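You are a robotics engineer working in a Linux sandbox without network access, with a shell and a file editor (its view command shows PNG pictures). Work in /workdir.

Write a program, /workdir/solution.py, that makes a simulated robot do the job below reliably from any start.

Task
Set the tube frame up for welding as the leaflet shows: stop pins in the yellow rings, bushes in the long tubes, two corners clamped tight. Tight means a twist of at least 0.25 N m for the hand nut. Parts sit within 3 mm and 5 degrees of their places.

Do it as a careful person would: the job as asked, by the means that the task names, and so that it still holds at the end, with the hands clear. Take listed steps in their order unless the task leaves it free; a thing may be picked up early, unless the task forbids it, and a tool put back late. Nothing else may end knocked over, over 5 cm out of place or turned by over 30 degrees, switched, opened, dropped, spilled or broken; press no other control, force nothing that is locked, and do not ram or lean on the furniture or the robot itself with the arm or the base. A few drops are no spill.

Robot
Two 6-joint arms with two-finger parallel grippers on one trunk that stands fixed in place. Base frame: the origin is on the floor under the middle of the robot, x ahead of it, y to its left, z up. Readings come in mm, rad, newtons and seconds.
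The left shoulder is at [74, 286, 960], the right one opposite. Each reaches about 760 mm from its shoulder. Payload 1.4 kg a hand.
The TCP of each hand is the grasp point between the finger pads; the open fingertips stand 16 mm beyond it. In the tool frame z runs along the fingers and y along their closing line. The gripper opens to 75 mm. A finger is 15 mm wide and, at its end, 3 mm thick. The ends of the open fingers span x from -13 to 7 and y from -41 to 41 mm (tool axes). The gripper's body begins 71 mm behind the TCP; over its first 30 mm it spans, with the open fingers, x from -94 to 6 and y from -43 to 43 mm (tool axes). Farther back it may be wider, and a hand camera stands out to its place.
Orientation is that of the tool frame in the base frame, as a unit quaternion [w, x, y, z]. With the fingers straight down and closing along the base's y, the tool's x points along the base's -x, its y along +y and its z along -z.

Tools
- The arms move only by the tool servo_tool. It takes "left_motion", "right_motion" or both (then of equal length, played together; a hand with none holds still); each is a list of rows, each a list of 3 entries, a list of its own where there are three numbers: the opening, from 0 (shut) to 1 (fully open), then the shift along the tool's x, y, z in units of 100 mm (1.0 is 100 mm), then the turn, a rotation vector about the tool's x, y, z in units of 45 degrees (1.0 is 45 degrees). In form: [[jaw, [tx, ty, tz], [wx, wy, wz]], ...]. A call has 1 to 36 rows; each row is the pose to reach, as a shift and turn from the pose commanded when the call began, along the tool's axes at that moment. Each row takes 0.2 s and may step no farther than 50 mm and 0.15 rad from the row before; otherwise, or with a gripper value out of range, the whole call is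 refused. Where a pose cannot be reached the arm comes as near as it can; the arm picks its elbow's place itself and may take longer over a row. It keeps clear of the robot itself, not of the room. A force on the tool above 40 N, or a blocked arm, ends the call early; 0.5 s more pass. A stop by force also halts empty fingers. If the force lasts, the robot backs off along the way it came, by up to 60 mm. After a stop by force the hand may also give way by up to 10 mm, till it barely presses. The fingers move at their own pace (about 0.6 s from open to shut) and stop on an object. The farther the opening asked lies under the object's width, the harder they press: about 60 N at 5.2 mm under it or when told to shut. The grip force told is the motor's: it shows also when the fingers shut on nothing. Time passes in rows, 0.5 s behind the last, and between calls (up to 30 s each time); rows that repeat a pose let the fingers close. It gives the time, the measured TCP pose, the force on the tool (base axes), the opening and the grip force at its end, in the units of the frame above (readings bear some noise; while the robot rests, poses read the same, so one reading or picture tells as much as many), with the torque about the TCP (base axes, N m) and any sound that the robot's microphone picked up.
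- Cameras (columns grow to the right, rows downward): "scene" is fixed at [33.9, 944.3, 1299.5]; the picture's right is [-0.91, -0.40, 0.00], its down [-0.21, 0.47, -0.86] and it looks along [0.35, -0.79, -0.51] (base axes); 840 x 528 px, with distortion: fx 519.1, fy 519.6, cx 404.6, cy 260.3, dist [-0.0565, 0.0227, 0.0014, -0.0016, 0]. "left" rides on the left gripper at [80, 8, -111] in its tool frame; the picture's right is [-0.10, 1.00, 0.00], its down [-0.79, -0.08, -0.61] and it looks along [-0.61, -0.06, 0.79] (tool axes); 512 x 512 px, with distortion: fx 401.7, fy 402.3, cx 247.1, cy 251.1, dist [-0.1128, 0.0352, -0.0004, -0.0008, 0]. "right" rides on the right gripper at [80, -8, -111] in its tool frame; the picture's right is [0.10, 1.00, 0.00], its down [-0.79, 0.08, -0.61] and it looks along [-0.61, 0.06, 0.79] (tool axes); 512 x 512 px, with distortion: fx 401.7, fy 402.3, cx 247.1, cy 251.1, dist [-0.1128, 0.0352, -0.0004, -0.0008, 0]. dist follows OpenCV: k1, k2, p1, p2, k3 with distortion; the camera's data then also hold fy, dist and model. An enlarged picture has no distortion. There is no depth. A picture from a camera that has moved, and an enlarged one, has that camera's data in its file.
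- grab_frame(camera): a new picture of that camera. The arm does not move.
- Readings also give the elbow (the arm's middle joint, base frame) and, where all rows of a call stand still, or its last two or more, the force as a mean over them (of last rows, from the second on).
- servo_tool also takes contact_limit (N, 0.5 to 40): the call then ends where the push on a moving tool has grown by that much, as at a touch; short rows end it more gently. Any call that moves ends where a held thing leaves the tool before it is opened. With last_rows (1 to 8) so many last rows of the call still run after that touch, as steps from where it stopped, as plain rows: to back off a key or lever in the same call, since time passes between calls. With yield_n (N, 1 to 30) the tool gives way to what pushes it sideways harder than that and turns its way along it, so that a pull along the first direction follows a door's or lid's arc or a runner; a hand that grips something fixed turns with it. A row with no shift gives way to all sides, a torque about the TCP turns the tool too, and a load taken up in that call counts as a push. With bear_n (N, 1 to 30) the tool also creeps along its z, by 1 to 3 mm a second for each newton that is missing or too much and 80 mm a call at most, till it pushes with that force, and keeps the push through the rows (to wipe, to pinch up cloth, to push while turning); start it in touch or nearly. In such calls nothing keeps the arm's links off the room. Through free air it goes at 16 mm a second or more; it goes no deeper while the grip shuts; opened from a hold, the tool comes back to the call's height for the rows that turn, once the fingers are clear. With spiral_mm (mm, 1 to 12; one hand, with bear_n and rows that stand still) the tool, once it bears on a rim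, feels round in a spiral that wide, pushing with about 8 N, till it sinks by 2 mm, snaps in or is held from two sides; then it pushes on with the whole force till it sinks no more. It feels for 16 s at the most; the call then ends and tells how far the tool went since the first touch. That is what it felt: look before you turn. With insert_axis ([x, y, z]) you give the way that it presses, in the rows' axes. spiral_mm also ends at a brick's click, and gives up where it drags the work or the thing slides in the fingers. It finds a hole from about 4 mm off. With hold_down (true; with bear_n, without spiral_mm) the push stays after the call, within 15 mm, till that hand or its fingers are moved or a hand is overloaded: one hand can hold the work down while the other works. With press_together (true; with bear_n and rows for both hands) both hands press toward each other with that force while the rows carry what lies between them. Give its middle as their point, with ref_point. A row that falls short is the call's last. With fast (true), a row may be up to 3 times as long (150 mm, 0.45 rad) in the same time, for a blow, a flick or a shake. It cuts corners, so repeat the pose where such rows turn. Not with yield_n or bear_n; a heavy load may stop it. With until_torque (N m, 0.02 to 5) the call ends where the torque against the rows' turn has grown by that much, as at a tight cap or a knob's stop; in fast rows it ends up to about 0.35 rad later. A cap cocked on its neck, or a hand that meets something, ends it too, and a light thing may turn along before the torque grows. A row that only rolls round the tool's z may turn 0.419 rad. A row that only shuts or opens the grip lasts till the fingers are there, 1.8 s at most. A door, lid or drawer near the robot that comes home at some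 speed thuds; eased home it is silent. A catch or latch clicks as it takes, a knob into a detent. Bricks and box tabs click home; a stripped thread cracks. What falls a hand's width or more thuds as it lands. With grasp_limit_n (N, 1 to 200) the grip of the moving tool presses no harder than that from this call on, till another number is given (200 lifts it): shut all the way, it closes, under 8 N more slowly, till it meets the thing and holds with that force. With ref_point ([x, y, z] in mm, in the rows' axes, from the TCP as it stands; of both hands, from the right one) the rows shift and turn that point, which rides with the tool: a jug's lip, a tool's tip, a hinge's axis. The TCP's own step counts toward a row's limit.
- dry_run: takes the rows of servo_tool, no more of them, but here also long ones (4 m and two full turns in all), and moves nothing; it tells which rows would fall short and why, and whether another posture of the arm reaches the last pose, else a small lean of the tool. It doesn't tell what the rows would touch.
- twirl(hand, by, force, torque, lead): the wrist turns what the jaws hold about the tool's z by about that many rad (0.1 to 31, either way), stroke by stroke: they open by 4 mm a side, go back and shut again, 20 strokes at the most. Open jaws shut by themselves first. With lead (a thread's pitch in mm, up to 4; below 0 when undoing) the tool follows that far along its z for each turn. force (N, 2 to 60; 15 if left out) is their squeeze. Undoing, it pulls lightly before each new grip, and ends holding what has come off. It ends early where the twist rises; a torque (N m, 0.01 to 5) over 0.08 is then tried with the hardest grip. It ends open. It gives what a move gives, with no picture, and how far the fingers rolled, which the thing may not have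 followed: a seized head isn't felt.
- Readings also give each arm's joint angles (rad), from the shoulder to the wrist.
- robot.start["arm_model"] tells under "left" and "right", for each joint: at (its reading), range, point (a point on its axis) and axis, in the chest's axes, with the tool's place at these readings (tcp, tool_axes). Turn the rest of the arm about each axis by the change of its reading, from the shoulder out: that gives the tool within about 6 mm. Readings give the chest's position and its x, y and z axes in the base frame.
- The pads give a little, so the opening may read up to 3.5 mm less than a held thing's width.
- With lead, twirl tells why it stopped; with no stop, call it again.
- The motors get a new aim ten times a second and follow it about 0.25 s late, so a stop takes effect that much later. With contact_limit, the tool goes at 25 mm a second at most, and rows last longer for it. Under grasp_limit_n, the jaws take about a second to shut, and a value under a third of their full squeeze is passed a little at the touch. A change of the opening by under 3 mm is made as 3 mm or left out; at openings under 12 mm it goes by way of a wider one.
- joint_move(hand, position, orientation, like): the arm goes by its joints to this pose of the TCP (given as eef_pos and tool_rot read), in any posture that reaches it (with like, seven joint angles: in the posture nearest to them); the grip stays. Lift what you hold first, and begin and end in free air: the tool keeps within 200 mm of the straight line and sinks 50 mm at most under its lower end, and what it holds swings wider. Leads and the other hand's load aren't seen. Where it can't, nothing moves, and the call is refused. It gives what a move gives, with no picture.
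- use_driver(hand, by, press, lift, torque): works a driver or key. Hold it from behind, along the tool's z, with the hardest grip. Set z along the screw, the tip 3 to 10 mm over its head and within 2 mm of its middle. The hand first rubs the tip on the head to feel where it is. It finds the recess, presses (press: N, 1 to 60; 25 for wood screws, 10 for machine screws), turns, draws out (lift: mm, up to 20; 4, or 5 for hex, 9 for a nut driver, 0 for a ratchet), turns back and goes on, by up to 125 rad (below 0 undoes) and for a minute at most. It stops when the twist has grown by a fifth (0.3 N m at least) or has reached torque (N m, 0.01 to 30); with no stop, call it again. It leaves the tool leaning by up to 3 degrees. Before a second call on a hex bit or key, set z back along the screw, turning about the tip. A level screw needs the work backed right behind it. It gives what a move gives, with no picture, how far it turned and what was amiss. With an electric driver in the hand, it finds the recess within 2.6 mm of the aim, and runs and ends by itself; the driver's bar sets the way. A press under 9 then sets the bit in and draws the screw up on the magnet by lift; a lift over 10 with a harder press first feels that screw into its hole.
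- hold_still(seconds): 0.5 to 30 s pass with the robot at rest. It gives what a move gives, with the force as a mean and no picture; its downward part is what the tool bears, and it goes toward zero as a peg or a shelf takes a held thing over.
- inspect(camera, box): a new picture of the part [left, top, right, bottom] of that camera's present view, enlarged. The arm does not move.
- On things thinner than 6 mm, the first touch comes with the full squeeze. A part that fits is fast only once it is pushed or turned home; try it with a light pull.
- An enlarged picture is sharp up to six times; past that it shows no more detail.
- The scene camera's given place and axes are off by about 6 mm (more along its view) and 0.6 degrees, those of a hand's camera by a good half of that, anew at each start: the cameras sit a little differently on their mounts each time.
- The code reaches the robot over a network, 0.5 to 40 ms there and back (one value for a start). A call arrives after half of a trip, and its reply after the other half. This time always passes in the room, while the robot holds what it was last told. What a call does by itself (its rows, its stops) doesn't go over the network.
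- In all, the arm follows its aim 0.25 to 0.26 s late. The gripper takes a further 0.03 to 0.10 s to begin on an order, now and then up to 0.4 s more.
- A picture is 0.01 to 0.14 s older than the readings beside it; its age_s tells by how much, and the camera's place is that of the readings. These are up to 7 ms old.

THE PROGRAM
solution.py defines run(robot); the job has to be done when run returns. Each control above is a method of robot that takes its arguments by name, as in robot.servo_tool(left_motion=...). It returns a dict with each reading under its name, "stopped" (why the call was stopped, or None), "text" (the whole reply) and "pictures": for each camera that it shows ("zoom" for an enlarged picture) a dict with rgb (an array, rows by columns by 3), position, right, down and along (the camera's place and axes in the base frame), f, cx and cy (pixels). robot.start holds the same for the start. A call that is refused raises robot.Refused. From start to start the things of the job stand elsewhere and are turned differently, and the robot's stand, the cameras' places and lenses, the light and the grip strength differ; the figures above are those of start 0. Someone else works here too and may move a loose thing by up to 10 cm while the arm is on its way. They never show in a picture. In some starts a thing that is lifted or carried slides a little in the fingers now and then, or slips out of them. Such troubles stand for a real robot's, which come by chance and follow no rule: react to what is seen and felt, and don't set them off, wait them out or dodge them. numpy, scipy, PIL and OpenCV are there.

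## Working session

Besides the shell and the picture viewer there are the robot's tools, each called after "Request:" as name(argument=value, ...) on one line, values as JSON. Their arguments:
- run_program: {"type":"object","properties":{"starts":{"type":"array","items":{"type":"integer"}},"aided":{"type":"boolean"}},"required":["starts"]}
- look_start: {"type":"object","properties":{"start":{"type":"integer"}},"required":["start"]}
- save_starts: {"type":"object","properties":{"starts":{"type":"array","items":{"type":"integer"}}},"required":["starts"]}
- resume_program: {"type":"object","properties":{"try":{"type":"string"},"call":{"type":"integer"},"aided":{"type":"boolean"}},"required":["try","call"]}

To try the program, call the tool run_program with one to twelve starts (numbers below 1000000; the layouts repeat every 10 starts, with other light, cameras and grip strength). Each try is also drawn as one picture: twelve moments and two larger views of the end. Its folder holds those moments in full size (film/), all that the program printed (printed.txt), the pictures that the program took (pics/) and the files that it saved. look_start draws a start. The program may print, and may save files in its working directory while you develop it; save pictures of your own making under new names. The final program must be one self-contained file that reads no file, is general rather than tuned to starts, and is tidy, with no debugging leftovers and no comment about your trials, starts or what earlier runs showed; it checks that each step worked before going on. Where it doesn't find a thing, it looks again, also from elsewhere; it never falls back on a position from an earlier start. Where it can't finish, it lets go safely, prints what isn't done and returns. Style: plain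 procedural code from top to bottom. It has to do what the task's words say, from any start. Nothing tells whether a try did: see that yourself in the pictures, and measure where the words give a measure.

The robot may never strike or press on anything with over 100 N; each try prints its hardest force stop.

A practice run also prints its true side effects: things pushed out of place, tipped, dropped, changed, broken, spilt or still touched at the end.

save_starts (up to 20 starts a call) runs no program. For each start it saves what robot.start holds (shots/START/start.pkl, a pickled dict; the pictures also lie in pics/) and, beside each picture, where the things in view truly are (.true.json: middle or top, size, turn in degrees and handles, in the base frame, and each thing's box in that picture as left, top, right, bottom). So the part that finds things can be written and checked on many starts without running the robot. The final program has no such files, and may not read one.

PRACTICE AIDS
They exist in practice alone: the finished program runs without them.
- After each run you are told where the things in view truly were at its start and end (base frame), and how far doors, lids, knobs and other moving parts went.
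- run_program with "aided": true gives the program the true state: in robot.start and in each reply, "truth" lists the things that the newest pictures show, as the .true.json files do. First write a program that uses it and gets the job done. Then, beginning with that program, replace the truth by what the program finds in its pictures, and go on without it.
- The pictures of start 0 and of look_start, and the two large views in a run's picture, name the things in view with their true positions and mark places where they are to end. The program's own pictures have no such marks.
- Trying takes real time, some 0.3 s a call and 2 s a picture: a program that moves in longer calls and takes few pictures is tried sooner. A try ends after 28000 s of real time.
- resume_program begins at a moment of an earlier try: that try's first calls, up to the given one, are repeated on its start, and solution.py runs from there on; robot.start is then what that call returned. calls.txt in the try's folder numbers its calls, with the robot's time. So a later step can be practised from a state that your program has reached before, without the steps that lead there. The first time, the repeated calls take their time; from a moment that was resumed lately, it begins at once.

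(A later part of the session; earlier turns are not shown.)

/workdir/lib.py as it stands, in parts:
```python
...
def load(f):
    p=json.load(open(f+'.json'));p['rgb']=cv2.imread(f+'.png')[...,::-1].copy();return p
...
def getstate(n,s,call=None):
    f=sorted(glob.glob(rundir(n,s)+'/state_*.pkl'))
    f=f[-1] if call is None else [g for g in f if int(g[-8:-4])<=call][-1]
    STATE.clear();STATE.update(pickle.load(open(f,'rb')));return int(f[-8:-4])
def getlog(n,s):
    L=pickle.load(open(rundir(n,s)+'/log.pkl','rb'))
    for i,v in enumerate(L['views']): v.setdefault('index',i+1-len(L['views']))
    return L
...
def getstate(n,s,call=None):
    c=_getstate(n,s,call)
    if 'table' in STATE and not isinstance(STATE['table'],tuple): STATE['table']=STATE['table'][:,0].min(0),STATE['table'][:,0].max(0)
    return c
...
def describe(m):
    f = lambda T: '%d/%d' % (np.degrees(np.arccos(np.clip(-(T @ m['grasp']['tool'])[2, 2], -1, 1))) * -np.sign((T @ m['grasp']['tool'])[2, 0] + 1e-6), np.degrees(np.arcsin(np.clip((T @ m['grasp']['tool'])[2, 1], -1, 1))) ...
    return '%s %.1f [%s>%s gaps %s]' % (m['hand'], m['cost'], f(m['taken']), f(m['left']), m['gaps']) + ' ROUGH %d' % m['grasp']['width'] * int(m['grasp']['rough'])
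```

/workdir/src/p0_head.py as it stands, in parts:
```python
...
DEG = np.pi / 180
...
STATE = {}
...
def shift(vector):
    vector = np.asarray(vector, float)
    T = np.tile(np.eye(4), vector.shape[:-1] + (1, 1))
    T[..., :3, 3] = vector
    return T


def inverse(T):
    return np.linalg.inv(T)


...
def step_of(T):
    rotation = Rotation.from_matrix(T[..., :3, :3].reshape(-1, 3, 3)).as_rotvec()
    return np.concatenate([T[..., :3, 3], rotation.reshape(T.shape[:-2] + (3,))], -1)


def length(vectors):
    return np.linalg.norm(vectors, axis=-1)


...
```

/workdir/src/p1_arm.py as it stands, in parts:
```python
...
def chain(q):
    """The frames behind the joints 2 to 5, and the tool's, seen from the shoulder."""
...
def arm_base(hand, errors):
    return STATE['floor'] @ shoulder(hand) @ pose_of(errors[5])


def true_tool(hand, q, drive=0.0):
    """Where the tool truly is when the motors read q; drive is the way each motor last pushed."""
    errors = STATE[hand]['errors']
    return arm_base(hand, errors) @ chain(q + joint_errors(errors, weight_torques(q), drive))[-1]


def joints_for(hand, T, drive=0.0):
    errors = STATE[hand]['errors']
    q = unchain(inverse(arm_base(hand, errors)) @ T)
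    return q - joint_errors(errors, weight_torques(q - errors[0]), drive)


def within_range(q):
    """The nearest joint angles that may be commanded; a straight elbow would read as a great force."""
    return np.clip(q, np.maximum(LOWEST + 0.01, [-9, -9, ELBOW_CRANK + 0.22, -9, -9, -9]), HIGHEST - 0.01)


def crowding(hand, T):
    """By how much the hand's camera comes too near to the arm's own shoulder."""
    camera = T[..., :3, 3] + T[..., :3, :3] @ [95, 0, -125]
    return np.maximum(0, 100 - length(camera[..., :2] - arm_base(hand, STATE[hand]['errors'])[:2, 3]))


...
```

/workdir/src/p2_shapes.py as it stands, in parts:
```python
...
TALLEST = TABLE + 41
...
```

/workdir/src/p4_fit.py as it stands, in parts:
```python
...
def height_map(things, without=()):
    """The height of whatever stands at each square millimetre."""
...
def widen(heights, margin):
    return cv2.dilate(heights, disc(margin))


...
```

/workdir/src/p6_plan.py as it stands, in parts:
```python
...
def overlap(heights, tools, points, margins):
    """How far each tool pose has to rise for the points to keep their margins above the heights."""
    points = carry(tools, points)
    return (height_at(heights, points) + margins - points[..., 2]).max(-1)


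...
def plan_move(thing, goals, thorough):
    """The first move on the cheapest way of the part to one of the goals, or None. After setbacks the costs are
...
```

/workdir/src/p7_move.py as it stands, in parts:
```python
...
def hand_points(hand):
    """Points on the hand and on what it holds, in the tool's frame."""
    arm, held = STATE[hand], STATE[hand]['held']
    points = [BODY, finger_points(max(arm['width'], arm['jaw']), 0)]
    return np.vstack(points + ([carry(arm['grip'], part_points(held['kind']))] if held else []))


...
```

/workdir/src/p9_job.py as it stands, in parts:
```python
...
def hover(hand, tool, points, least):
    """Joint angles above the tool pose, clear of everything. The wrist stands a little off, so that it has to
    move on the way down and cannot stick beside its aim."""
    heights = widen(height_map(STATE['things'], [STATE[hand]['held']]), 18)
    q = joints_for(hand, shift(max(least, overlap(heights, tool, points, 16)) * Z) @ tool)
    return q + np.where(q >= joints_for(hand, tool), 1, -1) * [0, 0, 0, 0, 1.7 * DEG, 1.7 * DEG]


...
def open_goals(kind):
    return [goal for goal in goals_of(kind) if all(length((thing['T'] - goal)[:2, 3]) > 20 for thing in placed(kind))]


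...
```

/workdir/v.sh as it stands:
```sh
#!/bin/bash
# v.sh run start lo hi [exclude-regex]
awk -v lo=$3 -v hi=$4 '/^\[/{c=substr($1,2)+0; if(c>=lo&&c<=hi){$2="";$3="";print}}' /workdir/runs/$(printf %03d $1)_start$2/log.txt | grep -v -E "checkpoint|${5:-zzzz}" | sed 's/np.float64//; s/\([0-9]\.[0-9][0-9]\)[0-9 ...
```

```bash
cd /workdir && cat > t103.py <<'E'
from lib import *
for d in sorted(glob.glob('runs/0[12][0-9]_start*')):
    n=int(d[5:8])
    if n<20: continue
    try: L=pickle.load(open(d+'/log.pkl','rb'))
    except Exception as e: continue
    for i,m in enumerate(L['moves']):
        lag=(m['commands'][-1]-m['read'])/DEG
        if len(m['commands'])>7 and abs(lag).max()>5 and not (m['held']in('nut',None) and m['width']>30 and m['jaw']==0):
            st=step_of(inverse(chain(m['read'])[-1])@chain(m['commands'][-1])[-1])
            print(d[5:],m['call'],m['hand'],m['held'],len(m['commands']),lag.round(1),'pose %.0f mm %.1f deg'%(length(st[:3]),length(st[3:])/DEG),m['force'],'q3min %.0f'%(m['commands'][:,2].min()/DEG),m['stopped'] and 'STOP')
E
python3 t103.py | cut -c1-190 | tail -70
```

```text
020_start42 877 right None 21 [-1.4  2.6  0.7  7.8  1.2  0.4] pose 74 mm 11.5 deg [-0.6, 1.7, 4.8] q3min 50 None
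020_start42 1021 left long tube 8 [ 0.4 -0.8 -1.4 -5.7  3.  -0.8] pose 38 mm 8.0 deg [-11.1, 1.6, -2.4] q3min 45 None
020_start42 1284 right None 21 [-0.2  0.6 -0.2  5.4 -0.4 -0.3] pose 27 mm 5.9 deg [9.8, -0.9, -1.8] q3min 52 None
020_start44 866 left long tube 8 [ 0.1 -0.9 -1.5 -5.2  0.5  0.6] pose 41 mm 7.9 deg [-1.5, 0.0, -2.2] q3min 50 None
020_start44 900 left long tube 8 [ 0.4 -0.9 -1.  -5.8  1.3 -0.2] pose 39 mm 7.9 deg [-4.1, 0.7, -1.6] q3min 53 None
020_start46 553 right None 32 [ 0.6  1.7  2.4  6.8 -0.8 -0.2] pose 64 mm 11.0 deg [5.6, 1.1, 3.3] q3min 57 None
020_start47 113 right None 11 [-0.2  1.9  2.8 -5.7  0.3 -0.3] pose 17 mm 1.0 deg [-1.2, 1.0, -0.7] q3min 142 None
020_start47 116 right None 12 [ 0.1  1.6  3.1 -5.6 -0.2 -0.7] pose 19 mm 1.2 deg [-0.4, -0.2, -0.3] q3min 110 None
020_start47 126 right None 10 [ 0.1  2.2  2.9 -5.8  0.3 -0.1] pose 18 mm 0.8 deg [-0.4, 0.7, -1.5] q3min 144 None
020_start47 127 right None 16 [-0.3  3.   2.2 -5.6 -0.7 -0.3] pose 20 mm 0.9 deg [-1.5, 2.5, 0.2] q3min 133 None
020_start47 154 right None 8 [ 0.1  4.5  2.1 -6.2  0.6 -0.1] pose 20 mm 0.7 deg [-0.2, -0.2, 0.4] q3min 149 None
020_start47 157 right None 10 [-0.3  2.5  3.  -5.3 -0.5 -0.4] pose 19 mm 0.6 deg [1.2, 0.0, -0.1] q3min 142 None
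020_start47 513 right None 24 [-0.7  0.9  2.4  5.5  1.1 -1. ] pose 52 mm 8.8 deg [4.5, -1.0, 3.0] q3min 62 None
020_start47 527 right None 24 [-0.2  1.8  1.6  5.1  1.3 -1.3] pose 55 mm 8.6 deg [4.2, -1.4, 4.1] q3min 52 None
020_start47 528 right None 24 [-0.5  0.9  1.9  6.1  1.5 -0.6] pose 50 mm 9.0 deg [4.9, -0.6, 2.5] q3min 62 None
020_start47 546 right None 25 [-0.6  0.9  1.9  5.7  1.1 -0.8] pose 48 mm 8.5 deg [5.7, -1.7, 1.8] q3min 61 None
020_start47 560 right None 32 [-0.3  1.1  1.8  6.5  0.7 -0.7] pose 54 mm 9.4 deg [5.3, -1.2, 2.5] q3min 47 None
020_start47 561 right None 32 [-0.3  0.6  1.6  5.8  0.8 -0.7] pose 44 mm 8.1 deg [3.6, -0.5, 2.2] q3min 68 None
020_start47 576 right None 32 [-0.1 -2.9 11.9  1.5  1.8 -1.6] pose 76 mm 10.5 deg [1.6, -1.6, -0.4] q3min 50 STOP
020_start47 591 right None 25 [-0.6  0.9  1.8  6.1  1.3 -1. ] pose 50 mm 8.8 deg [5.2, -0.6, 2.0] q3min 59 None
020_start47 615 right None 33 [-0.4  1.1  2.1  6.4  0.5 -1. ] pose 56 mm 9.6 deg [6.4, -1.2, 3.1] q3min 44 None
020_start47 616 right None 33 [-0.5  0.8  2.   5.1  0.4 -0.7] pose 45 mm 7.8 deg [4.4, -0.5, 1.2] q3min 66 None
020_start47 630 right None 30 [-0.3  1.1  2.3  6.   0.9 -0.7] pose 56 mm 9.4 deg [5.7, -1.1, 2.2] q3min 44 None
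020_start47 631 right None 30 [-0.4  0.7  2.   5.7  0.5 -0.7] pose 48 mm 8.4 deg [6.1, -1.0, 1.4] q3min 62 None
020_start48 924 right None 25 [0.2 0.9 0.8 5.2 0.1 0.5] pose 39 mm 7.0 deg [5.4, -0.1, 1.6] q3min 50 None
022_start50 315 right pin 24 [ 13.3 -12.9  21.3  -6.2   1.7 -54.7] pose 90 mm 68.0 deg [-0.1, -0.2, -0.3] q3min 57 STOP
022_start52 865 left None 9 [ -6.3   4.4  -0.5 -19.9  17.    3.4] pose 136 mm 25.9 deg [-9.7, 22.0, 12.3] q3min 49 None
022_start52 880 left None 8 [-0.2 -3.3 -0.7 -5.8 -1.8 -0.4] pose 54 mm 10.0 deg [4.5, -3.1, -4.5] q3min 53 None
022_start52 1021 left None 11 [-0.7  0.7  0.9  2.4  9.6  2.1] pose 35 mm 11.0 deg [3.4, 0.2, 1.9] q3min 79 None
022_start52 1120 left None 13 [ 0.4 -0.8  0.6  3.2 -5.1  0.7] pose 24 mm 6.3 deg [3.1, -2.4, -2.9] q3min 52 None
023_start63 624 right bar 26 [  5.2  13.6 -32.3   4.2 -17.9 -73.7] pose 110 mm 81.2 deg [0.4, 0.0, 0.7] q3min 46 STOP
023_start67 1110 left short tube 13 [-19.   -2.5  -7.3   9.8   1.3  -2.4] pose 178 mm 17.0 deg [1.4, -0.7, -0.2] q3min 41 STOP
023_start69 281 right pin 18 [ 24.9  -8.6  22.6 -13.4  -0.5   8.3] pose 191 mm 16.9 deg [-0.7, 0.2, 0.2] q3min 63 STOP
023_start69 778 right None 11 [ -0.4   3.2 -11.8  11.3  -1.7   0. ] pose 19 mm 3.1 deg [0.0, -0.3, -1.7] q3min 60 None
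023_start69 780 right None 21 [  0.1   4.6 -13.1  12.8  -0.3  -0.7] pose 18 mm 3.9 deg [0.3, 0.1, -0.7] q3min 60 None
024_start76 488 left short tube 19 [-35.8  -6.5  -3.1   9.4  -0.3 -89.2] pose 334 mm 53.6 deg [-0.7, 0.3, -0.4] q3min 62 STOP
024_start76 710 right None 19 [ 0.5 -0.4  1.7  6.1 -0.3 -1. ] pose 39 mm 7.8 deg [10.4, 2.3, -2.3] q3min 56 None
024_start76 792 right washer 18 [ 3.8  2.7 -5.2 -0.5 -3.5 -7.6] pose 49 mm 12.5 deg [0.4, -0.4, -0.1] q3min 47 STOP
024_start77 342 right long tube 27 [ -8.1 -26.4  34.6  -8.9   0.3 -49.3] pose 135 mm 41.3 deg [2.8, 2.2, 0.1] q3min 59 STOP
025_start30 1356 right None 9 [ 0.2  2.3 -5.1  3.   0.   0.1] pose 4 mm 0.2 deg [-0.7, -0.4, -1.2] q3min 26 None
025_start31 173 right pin 21 [  5.8  -1.8   1.6  -0.7   0.3 -63.7] pose 48 mm 69.5 deg [-0.9, -0.6, 0.6] q3min 49 STOP
025_start31 398 right long tube 30 [-0.1 -0.5 -0.8 -0.2  5.1 -0.8] pose 20 mm 5.1 deg [-1.3, -0.1, -3.0] q3min 107 None
025_start33 391 left long tube 22 [ 0.2 -1.1 -1.5 -5.9 -1.4 -1.8] pose 46 mm 9.9 deg [-3.0, -2.2, -1.8] q3min 114 None
025_start33 394 left long tube 8 [-0.  -0.6 -1.2 -6.1 -1.4 -1.2] pose 40 mm 8.8 deg [-0.9, -0.2, -3.5] q3min 130 None
025_start33 580 left long tube 22 [ 0.1 -0.6 -1.6 -6.6  0.2 -0.7] pose 46 mm 8.9 deg [-2.1, -1.1, -3.4] q3min 79 None
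025_start33 730 left long tube 22 [-0.1 -1.2 -0.8 -5.2 -2.4  0.6] pose 36 mm 7.4 deg [-0.8, 0.1, -3.4] q3min 73 None
025_start33 811 left long tube 27 [ 0.2 -1.  -1.4 -6.3  0.7 -1. ] pose 46 mm 8.7 deg [-0.6, -1.2, -3.1] q3min 90 None
025_start36 890 right None 21 [-0.6  2.5 -5.2  2.6  0.6 -0. ] pose 11 mm 0.9 deg [3.0, 1.8, 1.2] q3min 49 None
025_start36 1352 right None 27 [ 0.5 -0.1  1.   6.7 -1.3 -0.9] pose 38 mm 8.1 deg [7.6, 0.8, -1.0] q3min 53 None
025_start37 838 left None 8 [ 0.1  2.6 -5.2  2.7 -0.  -0.2] pose 3 mm 0.3 deg [0.3, -0.4, -0.3] q3min 29 None
025_start38 399 left None 10 [ 0.1  0.6 -2.6  6.5  0.3  0.1] pose 18 mm 4.5 deg [-5.5, 1.0, -3.5] q3min 26 None
025_start38 457 left None 12 [ 0.  -1.4  0.1 11.4  0.  -0.1] pose 43 mm 10.1 deg [-2.6, 0.5, -3.9] q3min 26 None
025_start38 496 left None 10 [-0.   0.7 -1.6  6.8  0.2  0.1] pose 22 mm 5.9 deg [-7.1, 1.7, -3.9] q3min 26 None
025_start38 531 left long tube 25 [ 0.3 -0.9 -1.5 -5.6  2.7 -1. ] pose 40 mm 8.0 deg [-1.2, -0.3, -2.7] q3min 61 None
025_start39 539 left long tube 24 [ 0.5 -0.8 -1.8 -6.3  2.  -3.7] pose 46 mm 9.2 deg [-6.0, 1.4, -3.1] q3min 48 None
025_start39 542 left long tube 13 [ 0.7 -3.1 -1.3 -7.   1.2 -4.2] pose 63 mm 11.5 deg [-8.0, 1.0, -6.4] q3min 50 None
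025_start39 571 left long tube 24 [ 0.5 -0.9 -2.3 -6.4  2.2 -4. ] pose 50 mm 9.8 deg [2.7, -0.7, -3.1] q3min 48 None
025_start39 574 left long tube 12 [ 1.  -3.2 -1.8 -6.8  1.3 -4.3] pose 68 mm 12.0 deg [-3.8, 0.2, -6.4] q3min 50 None
026_start87 583 right bar 17 [ 14.2 -35.   54.1 -19.9  -6.7  -9.9] pose 207 mm 25.7 deg [-1.0, 0.8, -0.5] q3min 35 STOP
026_start88 524 right bush 24 [ 35.5   3.4 -15.9  21.  -26.5 -24.6] pose 446 mm 69.9 deg [-0.5, -0.1, -0.6] q3min 40 STOP
029_start93 716 right bush 26 [ 58.6 -20.   25.9   6.9  28.2  43.3] pose 525 mm 9.8 deg [-3.1, 1.0, -0.6] q3min 47 STOP
029_start98 585 right bush 24 [ 41.9 -12.5  12.2  10.3 -31.2 -29.7] pose 546 mm 83.1 deg [2.1, -1.1, -2.0] q3min 39 STOP
029_start99 350 left long tube 24 [ -5.6  -0.9  -2.7 -24.   19.3 -20.8] pose 171 mm 41.4 deg [-21.5, 28.4, 4.2] q3min 26 None
029_start99 353 left long tube 17 [ -5.2  -5.8  -6.2   3.4  21.7 -28.1] pose 130 mm 34.5 deg [-7.1, 6.8, -1.3] q3min 42 STOP
```

```bash
cd /workdir && cat > t104.py <<'E'
from lib import *
getstate(29,99,341)
def say(*a):pass
thing=[t for t in STATE['things'] if t['kind']=='long tube' and not t['placed']][0]
move=plan_move(thing,open_goals('long tube'),False)
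if move['cost']>=3.5: move=plan_move(thing,open_goals('long tube'),True)
print(describe(move))
hand=move['hand'];arm=STATE[hand]
L=getlog(29,99);m=[m for m in L['moves'] if m['call']==349][0]
arm.update(read=m['read'],command=m['commands'][-1],held=thing,grip=inverse(move['grasp']['tool']),width=25,jaw=0)
goal=hover(hand,move['left']@inverse(arm['grip']),hand_points(hand),25)
print(goal/DEG)
heights, points = widen(height_map(STATE['things'], [arm['held']]), 18).clip(TALLEST - 5), hand_points(hand)
share = np.linspace(0, 1, 61)[:, None]
tools = true_tool(hand, arm['read'] + share * (goal - arm['read']))
inward = (arm_base(hand, arm['errors'])[:3, 3] - tools[:, :3, 3]) * [1, 1, 0]
for pull in (0, -50, 40, 90, 150):
    pulled = shift(inward / length(inward)[:, None] * pull * np.sin(np.pi * share)) @ tools
    lift = overlap(heights, pulled, points, 15).clip(0)
    lift = np.minimum(np.maximum.accumulate(lift), np.maximum.accumulate(lift[::-1])[::-1])
    way = np.r_[0, np.cumsum(length(np.diff(pulled[:, :3, 3], axis=0)))]
    lift = np.maximum(0, (lift - 0.8 * np.maximum(0, abs(way - way[:, None]) - 10)).max(1))
    over = shift(lift[:, None] * Z) @ pulled
    q=joints_for(hand, over)
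    reached = true_tool(hand, within_range(q))
    faults = overlap(heights, reached, points, 10).clip(0) + crowding(hand, reached)
    print(pull,lift.max(),faults.max(),q[:,2].min()/DEG,(35-q[:,2]/DEG).clip(0).mean(),lift.max() + 0.5 * abs(pull) + 20 * faults.max())
    if pull==0: print(np.c_[over[::4,:3,3],q[::4]/DEG,overlap(heights, reached, points, 0)[::4]])
E
python3 t104.py
```

```text
left 4.1 [0/0>-17/-18 gaps [8, 5]]
[ -23.89   57.82   44.51   57.37   83.97 -108.19]
0 61.5090659066003 0.0 25.85617275637132 1.886027111305313 61.5090659066003
[[   4.38  307.97   37.38    5.84   63.86   44.66   68.39   89.78   14.64  -14.98]
 [   9.59  287.21   40.94    3.86   63.47   44.44   67.85   89.39    6.45  -17.02]
 [  14.83  266.14   44.47    1.88   63.08   44.22   67.31   89.01   -1.74  -17.92]
 [  20.07  244.82   55.4    -0.1    62.56   42.58   68.32   88.62   -9.92  -26.14]
 [  25.29  223.33   77.01   -2.08   62.39   37.86   72.06   88.23  -18.11  -45.16]
 [  30.42  201.74   98.85   -4.05   63.47   30.67   77.02   87.85  -26.29  -41.71]
 [  35.43  180.12  108.98   -6.03   64.53   26.19   79.29   87.46  -34.47  -14.59]
 [  40.27  158.55  110.85   -8.01   64.15   26.52   78.2    87.07  -42.66  -16.93]
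 [  44.87  137.09  110.89   -9.99   63.32   28.22   76.18   86.69  -50.84  -65.61]
 [  49.18  115.81  100.42  -11.97   61.35   34.63   70.59   86.3   -59.04  -57.16]
 [  53.13   94.78   88.96  -13.96   60.19   39.73   65.52   85.91  -67.23  -48.71]
 [  56.65   74.06   94.68  -15.95   59.86   39.4    65.03   85.53  -75.42  -57.97]
 [  59.67   53.72  100.79  -17.93   59.53   39.07   64.55   85.14  -83.61  -61.37]
 [  62.13   33.82  104.26  -19.91   59.06   39.68   63.25   84.75  -91.8   -20.14]
 [  63.95   14.41  105.52  -21.9    58.5    41.08   61.27   84.36  -99.99  -20.17]
 [  65.07   -4.46  101.83  -23.89   57.85   43.83   58.02   83.98 -108.19  -20.27]]
-50 63.24009104545747 65.61494093697965 13.70440875456294 17.201093089372037 1400.5389097850507
40 55.30998541663146 0.0 44.31551051050231 0.0 75.30998541663146
90 44.302208215614286 0.0 44.5073380813059 0.0 89.30220821561429
150 28.68959520027296 0.0 44.50882084973983 0.0 103.68959520027296
```

```bash
cd /workdir && cat > t105.py <<'E'
import glob,re
for d in sorted(glob.glob('runs/0[2][3-9]_start*')):
    try: lines=open(d+'/log.txt').read().split('\n')
    except: continue
    cur=None
    for l in lines:
        if ' MOVE ' in l: cur=l if ' MOVE bar' in l else None; last=None
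        elif cur and ('pushed' in l or ' dip ' in l): last=l
        elif cur and 'PUT bar' in l:
            z=re.findall(r'\[([^\[\]]*)\]',last)
            o=(z[1] if 'pushed' in last else z[2]).split()
            print(d[5:],l.split()[0][1:],re.sub(r'\s+',' ',cur.split('MOVE bar')[1].split(']',1)[1])[:62].ljust(62),'end',o[:3],'PUT',l.split('PUT bar')[1].split()[0],re.findall(r'\[([^\[\]]*)\]',l)[-1]); cur=None
E
python3 t105.py | sed "s/'//g" | cut -c1-160 | awk '{print}' | head -120
```

```text
023_start60 708  [ 50. -100.] right 1.7 [30/0>29/0 gaps [8, 5]]                end [-0.25, -0.98, 0.45] PUT 0.91  0.77  0.3  -0.23
023_start60 734  [-50. 100.] right 2.4 [38/0>38/0 gaps [8, 8]]                 end [0.53, 0.79, -0.58] PUT 0.93  0.04  0.63 -0.44
023_start61 524  [ 50. -100.] right 0.5 [0/0>0/0 gaps [8, 8]]                  end [1.28, -0.7, 10.84] PUT 0.89 -0.44 -0.84  1.87
023_start61 561  [-50. 100.] right 3.0 [-11/-6>-9/0 gaps [8, 8]]               end [0.95, -0.08, 11.11] PUT 0.93 -0.23  0.39  1.11
023_start62 733  [ 50. -100.] right 1.8 [30/0>29/0 gaps [8, 5]]                end [0.64, -0.62, -0.45] PUT 0.94  1.13  0.2  -0.22
023_start62 759  [-50. 100.] right 2.4 [37/0>38/0 gaps [8, 8]]                 end [0.91, 0.68, 10.15] PUT 0.89  0.22 -0.68  0.21
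023_start63 665  [ 50. -100.] right 1.4 [20/0>20/0 gaps [8, 5]]                end [0.49, -0.61, -0.27] PUT 0.92  0.58  0.86 -0.27
023_start63 704  [-50. 100.] right 2.3 [38/0>38/0 gaps [8, 8]]                 end [0.9, 0.29, 10.46] PUT 0.89 -0.56  0.27  0.06
023_start64 657  [ 50. -100.] right 1.8 [30/0>29/0 gaps [8, 5]]                end [-0.14, 1.23, 0.86] PUT 0.9 -0.49  0.26 -0.18
023_start64 693  [-50. 100.] right 2.4 [37/0>38/0 gaps [8, 8]]                 end [1.41, 0.11, 11.3] PUT 0.86 -0.06 -0.38  0.22
023_start66 700  [-50. 100.] left 0.9 [0/0>0/0 gaps [5, 8]]                    end [0.35, -0.42, 0.08] PUT 0.97  0.43 -0.36 -0.18
023_start66 751  [ 50. -100.] right 6.7 [41/-5>41/0 gaps [3, 8]]               end [-0.4, 0.06, -0.18] PUT 0.94  0.02  0.64 -0.41
023_start68 711  [ 50. -100.] right 1.4 [20/0>20/0 gaps [8, 5]]                end [0.12, 0.61, -0.26] PUT 0.93 -0.23  0.54 -0.53
023_start68 732  [-50. 100.] right 2.4 [38/0>38/0 gaps [8, 8]]                 end [1.56, -1.38, 10.2] PUT 0.91  0.14 -0.35 -0.11
023_start69 760  [-50. 100.] left 0.3 [0/0>0/0 gaps [8, 8]]                    end [-1.08, -0.23, 9.82] PUT 0.99 -1.03 -0.1   0.85
023_start69 809  [ 50. -100.] right 3.9 [43/0>44/0 gaps [8, 8]]                end [-0.43, 0.45, -0.44] PUT 0.95  0.7   1.72 -0.5 
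024_start70 697  [ 50. -100.] right 1.7 [29/0>29/0 gaps [8, 5]]                end [-0.8, -0.82, -1.06] PUT 0.92  0.32 -0.11 -0.3 
024_start70 723  [-50. 100.] right 2.4 [38/0>38/0 gaps [8, 8]]                 end [-0.55, -0.37, -0.03] PUT 0.93  0.24  0.08 -0.22
024_start71 536  [ 50. -100.] right 0.5 [-9/0>-9/0 gaps [8, 8]]                end [2.46, -1.15, 10.39] PUT 0.93  0.37 -0.7   0.31
024_start71 562  [-50. 100.] right 3.1 [-11/-6>-9/0 gaps [8, 8]]               end [1.28, -1.38, 9.76] PUT 0.96  0.18 -0.41  0.49
024_start72 625  [ 50. -100.] right 1.8 [30/0>29/0 gaps [8, 5]]                end [1.77, 0.16, 0.12] PUT 0.94  0.69 -0.34  0.04
024_start72 648  [-50. 100.] right 2.4 [37/0>38/0 gaps [8, 8]]                 end [0.21, 0.22, 1.07] PUT 0.93  0.39  0.38 -0.47
024_start73 739  [ 50. -100.] right 1.4 [19/0>20/0 gaps [8, 5]]                end [-0.9, 0.5, 1.62] PUT 0.93  0.23 -0.22 -0.22
024_start73 783  [-50. 100.] right 2.3 [37/0>38/0 gaps [8, 8]]                 end [2.8, 0.95, 11.38] PUT 0.88 -0.16 -1.03  0.05
024_start74 764  [ 50. -100.] right 1.8 [30/0>29/0 gaps [8, 5]]                end [1.05, -0.51, 0.82] PUT 0.93  0.47  1.02 -0.19
024_start74 788  [-50. 100.] right 2.4 [38/0>38/0 gaps [8, 8]]                 end [0.44, 0.75, 0.12] PUT 0.92  0.21  1.09 -0.21
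024_start75 809  [ 50. -100.] right 1.1 [19/0>20/0 gaps [8, 5]]                end [0.89, -0.42, 10.3] PUT 0.92 -0.56 -0.32  0.21
024_start75 838  [-50. 100.] left 1.4 [0/0>0/0 gaps [5, 5]]                    end [-0.4, -0.53, 11.11] PUT 0.93  0.38 -0.04 -0.25
024_start76 700  [-50. 100.] left 0.9 [0/0>0/0 gaps [5, 8]]                    end [0.65, -0.18, 10.43] PUT 0.94 -0.41 -0.23  0.11
024_start76 748  [ 50. -100.] right 7.0 [39/-11>38/0 gaps [3, 8]]              end [0.9, -0., 0.84] PUT 0.85  0.16 -0.13  0.16
024_start77 611  [ 50. -100.] right 0.3 [0/0>0/0 gaps [8, 8]]                  end [0.83, -1.26, 0.23] PUT 0.95  0.18 -0.6  -0.07
024_start77 694  [-50. 100.] right 4.0 [49/0>50/0 gaps [8, 5]]                 end [2.35, -1.26, 1.01] PUT 0.87  0.    0.27 -0.36
024_start78 706  [ 50. -100.] right 1.4 [20/0>20/0 gaps [8, 5]]                end [0.87, 0.25, 0.63] PUT 0.95  0.48  0.97 -0.27
024_start78 731  [-50. 100.] right 2.4 [38/0>38/0 gaps [8, 8]]                 end [2.64, -0.76, 11.37] PUT 1.0  1.15  2.55 10.29
024_start79 662  [-50. 100.] left 0.3 [0/0>0/0 gaps [8, 8]]                    end [0.01, -0.27, 10.92] PUT 0.96 -0.37  0.41 -0.04
024_start79 697  [ 50. -100.] right 5.3 [40/0>41/0 gaps [5, 8]]                end [-0.27, -0.99, -0.74] PUT 0.92  0.79 -0.02 -0.05
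025_start30 1433  [ 25. 275.] left 11.5 [29/0>60/55 gaps [8, 3]] ROUGH 14       end [1.51, 1.53, 0.54] PUT 1.0  2.42  0.64 -0.86
025_start31 1297  [ -25. -325.] right 10.6 [14/10>55/-55 gaps [8, 3]] ROUGH 14  end [-0.92, 0.08, 0.45] PUT 0.97 -0.05 -5.   -0.2 
025_start31 1318  [ 50. -100.] right 0.4 [0/0>0/0 gaps [8, 8]]                  end [1.23, -0.93, 23.52] PUT 0.53 1.79 2.15 0.29
025_start31 1342  [-50. 100.] right 4.1 [11/6>9/0 gaps [3, 5]]                  end [0.79, -0.08, 10.49] PUT 0.86 0.65 1.65 9.51
025_start33 1229  [-175. 225.] right 11.7 [0/0>-54/-55 gaps [8, 3]] ROUGH 14    end [-0.12, 0.01, 1.7] PUT 0.99 -1.9   0.95 -1.82
025_start33 1313  [-75. 225.] left 13.3 [30/-5>60/-55 gaps [5, 3]] ROUGH 14     end [-0.19, -3.38, 0.62] PUT 1.0   1.46 -12.45   0.11
025_start33 1452  [-50. 100.] left 1.4 [19/0>20/0 gaps [8, 5]]                  end [0.04, -0.36, 0.51] PUT 0.94  0.55 -0.23 -0.15
025_start35 1208  [-50. 100.] left 0.4 [3/-1>0/0 gaps [8, 8]]                   end [1.07, -0.37, 0.92] PUT 0.91 2.33 1.12 0.82
025_start35 1308  [-50. 100.] left 0.8 [0/0>0/0 gaps [8, 8]]                    end [0.4, 0.12, -0.27] PUT 0.91 -2.6  -3.3   0.27
025_start35 1353  [ 50. -100.] right 1.1 [19/0>20/0 gaps [8, 5]]                end [2.19, -1.45, 23.62] PUT 0.39 -0.9  -0.94 -0.24
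025_start36 1428  [-175. 275.] left 10.3 [0/0>-54/55 gaps [8, 3]] ROUGH 14      end [-2.38, 2.9, -0.55] PUT 0.97 -0.32  4.92 -0.64
025_start36 1468  [-50. 100.] left 0.3 [0/0>0/0 gaps [8, 8]]                    end [-0.07, -0.6, 10.42] PUT 0.79  0.03 -0.09  2.05
025_start37 1153  [ -25. -225.] right 10.1 [0/0>-54/55 gaps [8, 3]] ROUGH 14    end [-4.91, 1.06, -0.26] PUT 0.98 -0.3   6.   -0.62
025_start37 1207  [ 50. -100.] right 0.3 [1/-1>0/0 gaps [8, 8]]                 end [0.47, -0.83, 9.88] PUT 0.94 -0.25  0.15  1.45
025_start37 1271  [-50. 100.] right 4.7 [35/6>35/0 gaps [8, 5]]                 end [1.81, 0.47, 4.47] PUT 1.0 1.42 2.69 1.66
025_start38 1283  [-175. 225.] left 10.2 [-1/0>-54/55 gaps [8, 3]] ROUGH 14     end [3.49, 6.29, -1.58] PUT 0.96 -6.06 -6.16 -0.15
025_start38 1304  [-50. 100.] left 0.3 [0/0>0/0 gaps [8, 8]]                    end [0.42, -0.29, -0.36] PUT 0.78 -0.   -0.15  2.03
025_start38 1331  [ 50. -100.] right 2.3 [19/0>20/0 gaps [5, 8]]                end [-0.35, -0.17, 18.28] PUT 0.52 4.82 9.52 2.91
025_start39 1171  [-175. -25.] left 10.1 [0/0>-54/55 gaps [8, 3]] ROUGH 14      end [0.81, 1.79, -0.47] PUT 1.0  2.91 -2.5  -0.47
025_start39 1401  [-50. 100.] left 2.8 [19/0>20/0 gaps [5, 5]]                  end [1.43, 0.1, 1.14] PUT 0.92  0.35 -0.02 -0.56
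026_start80 593  [ 50. -100.] right 1.7 [30/0>29/0 gaps [8, 5]]                end [1.52, 0.47, 11.1] PUT 0.92 -0.37 -1.11  0.45
026_start80 619  [-50. 100.] right 2.4 [38/0>38/0 gaps [8, 8]]                 end [0.24, -0.17, -0.4] PUT 0.9  0.74  1.06 -0.3 
026_start81 599  [ 50. -100.] right 0.5 [-9/0>-9/0 gaps [8, 8]]                end [0.22, -1.23, 0.01] PUT 0.97 0.51 0.19 0.08
026_start81 626  [-50. 100.] right 3.1 [-11/-5>-9/0 gaps [8, 8]]               end [1.08, 0.5, 10.21] PUT 0.98 -0.73  0.12  0.56
026_start82 642  [ 50. -100.] right 1.8 [29/0>29/0 gaps [8, 5]]                end [0.17, -0.29, 1.12] PUT 0.92 -0.53 -1.02  0.31
026_start82 665  [-50. 100.] right 2.4 [38/0>38/0 gaps [8, 8]]                 end [-0., -0.58, -0.26] PUT 0.92  0.75 -0.16  0.13
026_start83 625  [ 50. -100.] right 1.4 [19/0>20/0 gaps [8, 5]]                end [1.67, 1.54, 10.81] PUT 0.95  0.66 -0.18 -0.54
026_start83 664  [-50. 100.] right 2.3 [37/0>38/0 gaps [8, 8]]                 end [-0.24, -0.68, -1.33] PUT 0.86  0.5   0.79 -0.3 
026_start84 666  [ 50. -100.] right 1.8 [30/0>29/0 gaps [8, 5]]                end [-0.47, 0.28, -0.12] PUT 0.89 0.36 0.58 0.51
026_start84 687  [-50. 100.] right 2.4 [38/0>38/0 gaps [8, 8]]                 end [2.04, 0.74, 0.03] PUT 0.89 0.24 0.94 0.3 
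026_start85 759  [-50. 100.] left 1.0 [10/0>9/0 gaps [8, 5]]                   end [0.46, 0.12, 0.42] PUT 0.91  0.47  0.46 -0.25
026_start85 779  [ 50. -100.] right 1.1 [20/0>20/0 gaps [8, 5]]                end [-0.24, 0.72, 1.25] PUT 0.93 -0.25  0.39 -0.23
026_start86 773  [-50. 100.] left 0.9 [0/0>0/0 gaps [5, 8]]                    end [0.64, 0.71, 9.94] PUT 0.98 -0.18  0.67 -0.34
026_start86 884  [ 50. -100.] right 9.0 [42/-11>41/0 gaps [3, 5]]              end [2.62, 1.89, 11.21] PUT 0.85 -0.22 -0.45  0.58
026_start87 539  [ 50. -100.] right 0.3 [0/0>0/0 gaps [8, 8]]                  end [0.84, -2.01, 10.21] PUT 0.9 3.57 2.65 5.75
026_start87 637  [-50. 100.] right 2.5 [29/0>29/0 gaps [5, 5]]                 end [0.65, -0.64, 0.72] PUT 0.92  0.32 -0.43  0.17
026_start89 659  [-50. 100.] left 0.3 [0/0>0/0 gaps [8, 8]]                    end [-0.54, -0.6, 0.78] PUT 0.86  0.04 -0.52  0.65
026_start89 686  [ 50. -100.] right 4.0 [43/0>44/0 gaps [8, 8]]                end [1.44, -1.03, 0.5] PUT 0.91 0.44 0.8  0.05
029_start90 747  [ 50. -100.] right 1.7 [30/0>29/0 gaps [8, 5]]                end [0.11, 0.53, 1.25] PUT 0.89 -0.84 -0.7   0.25
029_start90 769  [-50. 100.] right 2.4 [38/0>38/0 gaps [8, 8]]                 end [0.96, 1.23, 10.82] PUT 1.0  1.32  2.6  10.14
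029_start91 609  [ 50. -100.] right 0.5 [-10/0>-9/0 gaps [8, 8]]               end [1.4, -1.53, 10.44] PUT 0.97  0.41 -0.51  0.17
029_start91 638  [-50. 100.] right 3.3 [-11/-5>-9/0 gaps [8, 8]]               end [1.46, -1.49, 10.11] PUT 0.98  0.29 -0.14  0.01
029_start92 598  [ 50. -100.] right 1.8 [30/0>29/0 gaps [8, 5]]                end [0.84, 0.39, -0.45] PUT 0.94  1.1   0.42 -0.28
029_start92 627  [-50. 100.] right 2.4 [37/0>38/0 gaps [8, 8]]                 end [0.35, 0.57, 0.03] PUT 0.96  0.61 -0.27 -0.1 
029_start93 853  [ 50. -100.] right 1.4 [19/0>20/0 gaps [8, 5]]                end [-0.12, 1.38, -0.02] PUT 0.93 -0.14  0.5  -0.26
029_start93 889  [-50. 100.] right 2.3 [37/0>38/0 gaps [8, 8]]                 end [1.21, 1.92, 10.29] PUT 0.9 -0.57  0.28 -0.23
029_start94 659  [ 50. -100.] right 1.8 [29/0>29/0 gaps [8, 5]]                end [1.93, -0.23, 10.47] PUT 0.94 -0.25 -0.5  -0.26
029_start94 680  [-50. 100.] right 2.4 [37/0>38/0 gaps [8, 8]]                 end [2.02, 0.26, -0.11] PUT 0.94  1.17  0.66 -0.4 
029_start95 669  [ 50. -100.] right 1.1 [19/0>20/0 gaps [8, 5]]                end [0.99, 0.06, -0.3] PUT 0.93  0.31  0.93 -0.09
029_start95 689  [-50. 100.] left 1.4 [0/0>0/0 gaps [5, 5]]                    end [0.83, 0.37, -0.26] PUT 0.93 -0.2   0.25 -0.21
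029_start96 572  [-50. 100.] left 0.9 [0/0>0/0 gaps [5, 8]]                    end [-0., -2.03, 0.68] PUT 0.97  0.61 -0.22  0.03
029_start96 616  [ 50. -100.] right 4.0 [40/0>41/0 gaps [5, 8]]                end [0.78, -0.81, -0.52] PUT 0.93  1.02  0.55 -0.16
029_start97 569  [ 50. -100.] right 0.3 [0/0>0/0 gaps [8, 8]]                  end [1.38, -0.73, 0.08] PUT 0.93 -0.16 -0.15  0.39
029_start97 681  [ -25. -325.] right 14.7 [38/6>63/54 gaps [8, 3]] ROUGH 14    end [3.95, -1.13, 2.92] PUT 1.0  3.6  10.77  0.29
029_start97 700  [-50. 100.] right 1.3 [9/0>9/0 gaps [8, 5]]                   end [1.36, 0.54, 0.07] PUT 0.96  0.25  0.95 -0.3 
029_start99 716  [-50. 100.] left 0.3 [0/0>0/0 gaps [8, 8]]                    end [-0.25, -1.48, -0.3] PUT 0.95 -0.13 -0.69  0.65
029_start99 741  [ 50. -100.] right 4.0 [43/0>44/0 gaps [8, 8]]                end [0.68, -0.15, 0.47] PUT 0.91 0.97 0.8  0.02
```

```bash
cd /workdir && grep -n "MOVE washer" runs/029_start97/log.txt runs/026_start87/log.txt runs/024_start77/log.txt | cut -c1-200; c=$(grep "MOVE washer" runs/029_start97/log.txt | sed -n 2p | sed 's/^\[\([0-9]*\).*/\1/'); ./v.sh 29 97 $c $((c+110)) 'trim|settled' 170
```

```text
runs/029_start97/log.txt:554:[711 1172s 37:26] MOVE washer [ 246.43 -327.98  -29.5 ] [  50. -100.] right 1.4 [30/0>29/0 gaps [8, 8]]
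runs/029_start97/log.txt:571:[731 1206s 38:04] MOVE washer [ 272.67 -379.3   -29.5 ] [-50. 100.] right 2.8 [44/0>44/0 gaps [8, 8]]
runs/029_start97/log.txt:706:[868 1380s 42:07] MOVE washer [ 276.57 -380.27  -29.5 ] [-50. 100.] right 2.9 [44/0>44/0 gaps [8, 8]]
runs/029_start97/log.txt:834:[1001 1559s 46:22] MOVE washer [ 281.23 -383.67  -29.5 ] [-50. 100.] right 3.4 [44/0>44/0 gaps [8, 8]]
runs/026_start87/log.txt:552:[708 1162s 56:36] MOVE washer [ 205.31 -340.05  -29.5 ] [  50. -100.] right 1.3 [29/0>29/0 gaps [8, 8]]
runs/026_start87/log.txt:578:[736 1206s 57:25] MOVE washer [ 271.97 -377.86  -29.5 ] [-50. 100.] right 2.7 [38/0>38/0 gaps [8, 8]]
runs/026_start87/log.txt:699:[862 1372s 01:32] MOVE washer [ 276.34 -380.1   -29.5 ] [-50. 100.] right 2.9 [44/0>44/0 gaps [8, 8]]
runs/024_start77/log.txt:530:[705 1118s 24:10] MOVE washer [ 245.81 -328.89  -29.5 ] [  50. -100.] right 1.4 [30/0>29/0 gaps [8, 8]]
runs/024_start77/log.txt:547:[725 1152s 24:53] MOVE washer [ 270.11 -378.82  -29.5 ] [-50. 100.] right 2.6 [38/0>38/0 gaps [8, 8]]
[731 sight [ 0.19 -0.29 -0.25 -0.01 -0.01 0.08]
[731 PUT washer 0.86 [ 0. -0. -0.] [ 0.38 -0.05 0.35]
[731 MOVE washer [ 272.67 -379.3 -29.5 ] [-50. 100.] right 2.8 [44/0>44/0 gaps [8, 8]]
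[733 seen washer 1.02 [-0. -0. -0.] [ 0.19 0.15 -0.52]
[737 closed 24.5 [ 0.02 -0.06 -1.09 0.26 -0.17 -0.07]
[741 grip 0.89 1.0 [ 1.25 -0.05 -1. -0.24]
[746 dip [3.05 0.34 7.08] [ 6.67 -0.1 0.53 -0.38 -0.42 0. ] [ 0.11 1.2 0.3 1.17 -0.11 0.25]
[747 pushed [15.42 -1.86 17.97 -0.12 -2.62 -0.35] [ 0.14 0.78 0.44 1.11 -0.1 0.37]
[748 pushed [15.9 -1.63 7.69 -0.14 -2.57 -0.16] [ 0.11 0.52 0.38 -0.84 -0.11 0.17]
[749 pushed [19.85 -3.21 1.17 0.07 -3.46 -0.14] [ 0.22 0.87 0.55 -0.41 -0.12 0.16]
[750 grip 0.81 0.88 [-0.27 0.08 0.21 0.06]
[750 MISS 0 [15.01 10.44] -19.77 news [ 1.47 1.62 -0.5 ]
[760 dip [4.82 0.89 9.17] [ 7.88 0.86 1.37 -0.12 -2.73 -0.13] [-0.04 1.47 0.2 1.42 -0.03 -0.03]
[761 pushed [14.57 -2.69 16.82 0.28 -4.05 -0.09] [ 0.2 0.58 0.68 0.32 -0. 0.05]
[762 pushed [15.1 -0.98 6.98 0.21 -4.01 -0.37] [-0.05 0.84 0.23 -0.81 -0.22 0.03]
[763 pushed [19.45 -2.64 1.78 0.42 -4.85 -0.34] [ 0.03 1.08 0.63 -0.6 -0.23 0.02]
[764 sight [ 0.17 -0.14 -0.38 -0.04 -0.01 0. ]
[764 grip 0.91 0.88 [ 0.03 -0.02 -0.03 -0.01]
[764 MISS 1 [15.02 11.03] -19.42 news [ 0.59 0.81 -0.5 ]
[771 dip [ 3.46 -0.32 8.6 ] [ 8.4 0.57 1.19 -0.61 -0.63 0.33] [ 0.08 1.37 0.32 1.55 0.02 -0.05]
[772 pushed [12.57 -0.8 14.38 -0.56 -1.14 0.26] [ 0.17 0.59 0.7 -0.46 0.11 0.03]
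[773 pushed [17.26 -0.61 1.49 -0.52 -2.07 -0.02] [ 0.04 1.09 0.48 -0.3 0.03 0.03]
[774 sight [-0.01 -0.45 -0.22 0.02 0.04 -0.03]
[774 grip 0.91 0.91 [-0.04 0.03 0.12 0.04]
[774 MISS 2 [13.79 12.15] -20.06 news [ 0.01 0.6 -0.5 ]
[785 dip [3.78 0.1 8.57] [ 7.25 -0.1 1.92 -0.38 -2.36 0.09] [0.16 1.72 0.31 1.29 0.16 0.03]
[786 pushed [15.13 -0.81 18.13 -0.21 -3.86 -0.39] [0.04 0.68 0.59 0.69 0.03 0.15]
[787 pushed [15.83 0.09 7.08 -0.31 -3.42 -0.52] [-0.09 0.46 0.48 -0.93 -0.07 0.15]
[788 pushed [21.45 -1.75 1.99 -0.08 -4.72 -0.54] [ 0. 0.95 0.31 0.47 -0.05 0.14]
[789 sight [-0.12 -0.53 -0.64 -0.01 0.03 0.01]
[789 grip 0.83 0.83 [-0.1 -0.16 0.09 0.01]
[789 MISS 3 [15.6 12.83] -19.45 news [-0.07 0.2 -0.5 ]
[799 dip [3.64 0.39 8.59] [ 8.1 -1.17 2.42 -0.58 -2.44 0.12] [ 0.12 1.31 0.07 1.35 0.01 -0.02]
[800 pushed [13.96 -1.48 16.5 -0.46 -3.51 -0.15] [ 0.02 0.48 0.38 0.52 -0.11 -0.02]
[801 pushed [14.44 -1.17 5.61 -0.44 -3.61 -0.32] [-0.06 0.54 -0.11 -0. -0.21 0.02]
[802 pushed [20.06 -2.14 2.46 -0.29 -4.98 -0.48] [-0.05 1.02 0.24 0.41 -0.21 0.03]
[803 pushed [24.48 -3.9 2.62 -0.06 -6.2 -0.53] [ 0.05 1.25 -0.01 0.93 -0.18 0.05]
[804 grip 0.81 0.85 [-0.08 -0.16 0.17 0.03]
[804 MISS 4 [19.45 16.49] -19.72 news [-0.08 -0.74 -0.5 ]
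[811 dip [ 3.24 -0.2 8.52] [ 7.42 -0.47 2.36 0.32 -2.04 0.15] [ 0.07 1.51 0.03 1.6 -0.02 -0.05]
[812 pushed [14.37 -1.64 18.61 0.54 -3.37 -0.07] [ 0.04 0.8 0.65 0.23 -0.13 -0.03]
[813 pushed [14.77 -0.95 7.45 0.48 -3.1 -0.31] [-0.08 0.47 0.28 -0.69 -0.23 0.05]
[814 pushed [20.45 -3.68 2.64 0.76 -4.48 -0.18] [ 0.12 1.03 0.37 0.28 -0.12 0.03]
[815 pushed [25.65 -4.58 2.81 0.89 -5.67 -0.31] [ 0.13 1.2 0.29 0.75 -0.11 0.04]
[816 grip 0.93 0.93 [ 0.23 -0.01 -0.22 -0.05]
[816 MISS 5 [22.05 13.72] -19.84 news [ 0.05 -0.22 -0.5 ]
[824 dip [2.49 0.16 7.71] [ 7.3 -0.12 2.72 -0.38 -2.13 0.34] [ 0.14 1.6 0.32 1.31 0.03 -0.12]
[825 pushed [11.78 -1.04 16.55 -0.22 -3.1 0.05] [ 0.12 0.7 0.18 0.42 -0.04 -0.02]
[826 pushed [11.71 -0.63 5.55 -0.26 -3.09 -0.01] [ 0.06 0.6 -0.12 -0.16 -0.07 -0.03]
[827 pushed [18.09 -1.53 3.05 -0.04 -4.69 -0.26] [ 0.02 1.04 0.19 0.7 -0.16 -0.02]
[828 grip 0.87 0.91 [-0.15 0.31 0.07 0.03]
[828 MISS 6 [15.71 13.62] -19.84 news [ 0.08 0.04 -0.5 ]
[838 dip [ 3.29 -1.42 8.16] [ 9.19 -1.14 3.06 -0.08 -2.53 0.23] [ 0.22 1.55 0.17 1.93 0.26 -0.03]
[839 pushed [16.75 -2.62 19.35 0.16 -4.02 -0.1 ] [0.19 0.79 0.51 0.56 0.18 0.06]
[840 pushed [17.06 -1.86 9.19 0.14 -3.7 -0.19] [ 0.04 0.84 0.31 -1.12 0.01 0.03]
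[841 pushed [25.09 -4.41 3.58 0.4 -5.55 -0.26] [0.21 0.9 0.37 0.91 0.12 0.06]
```

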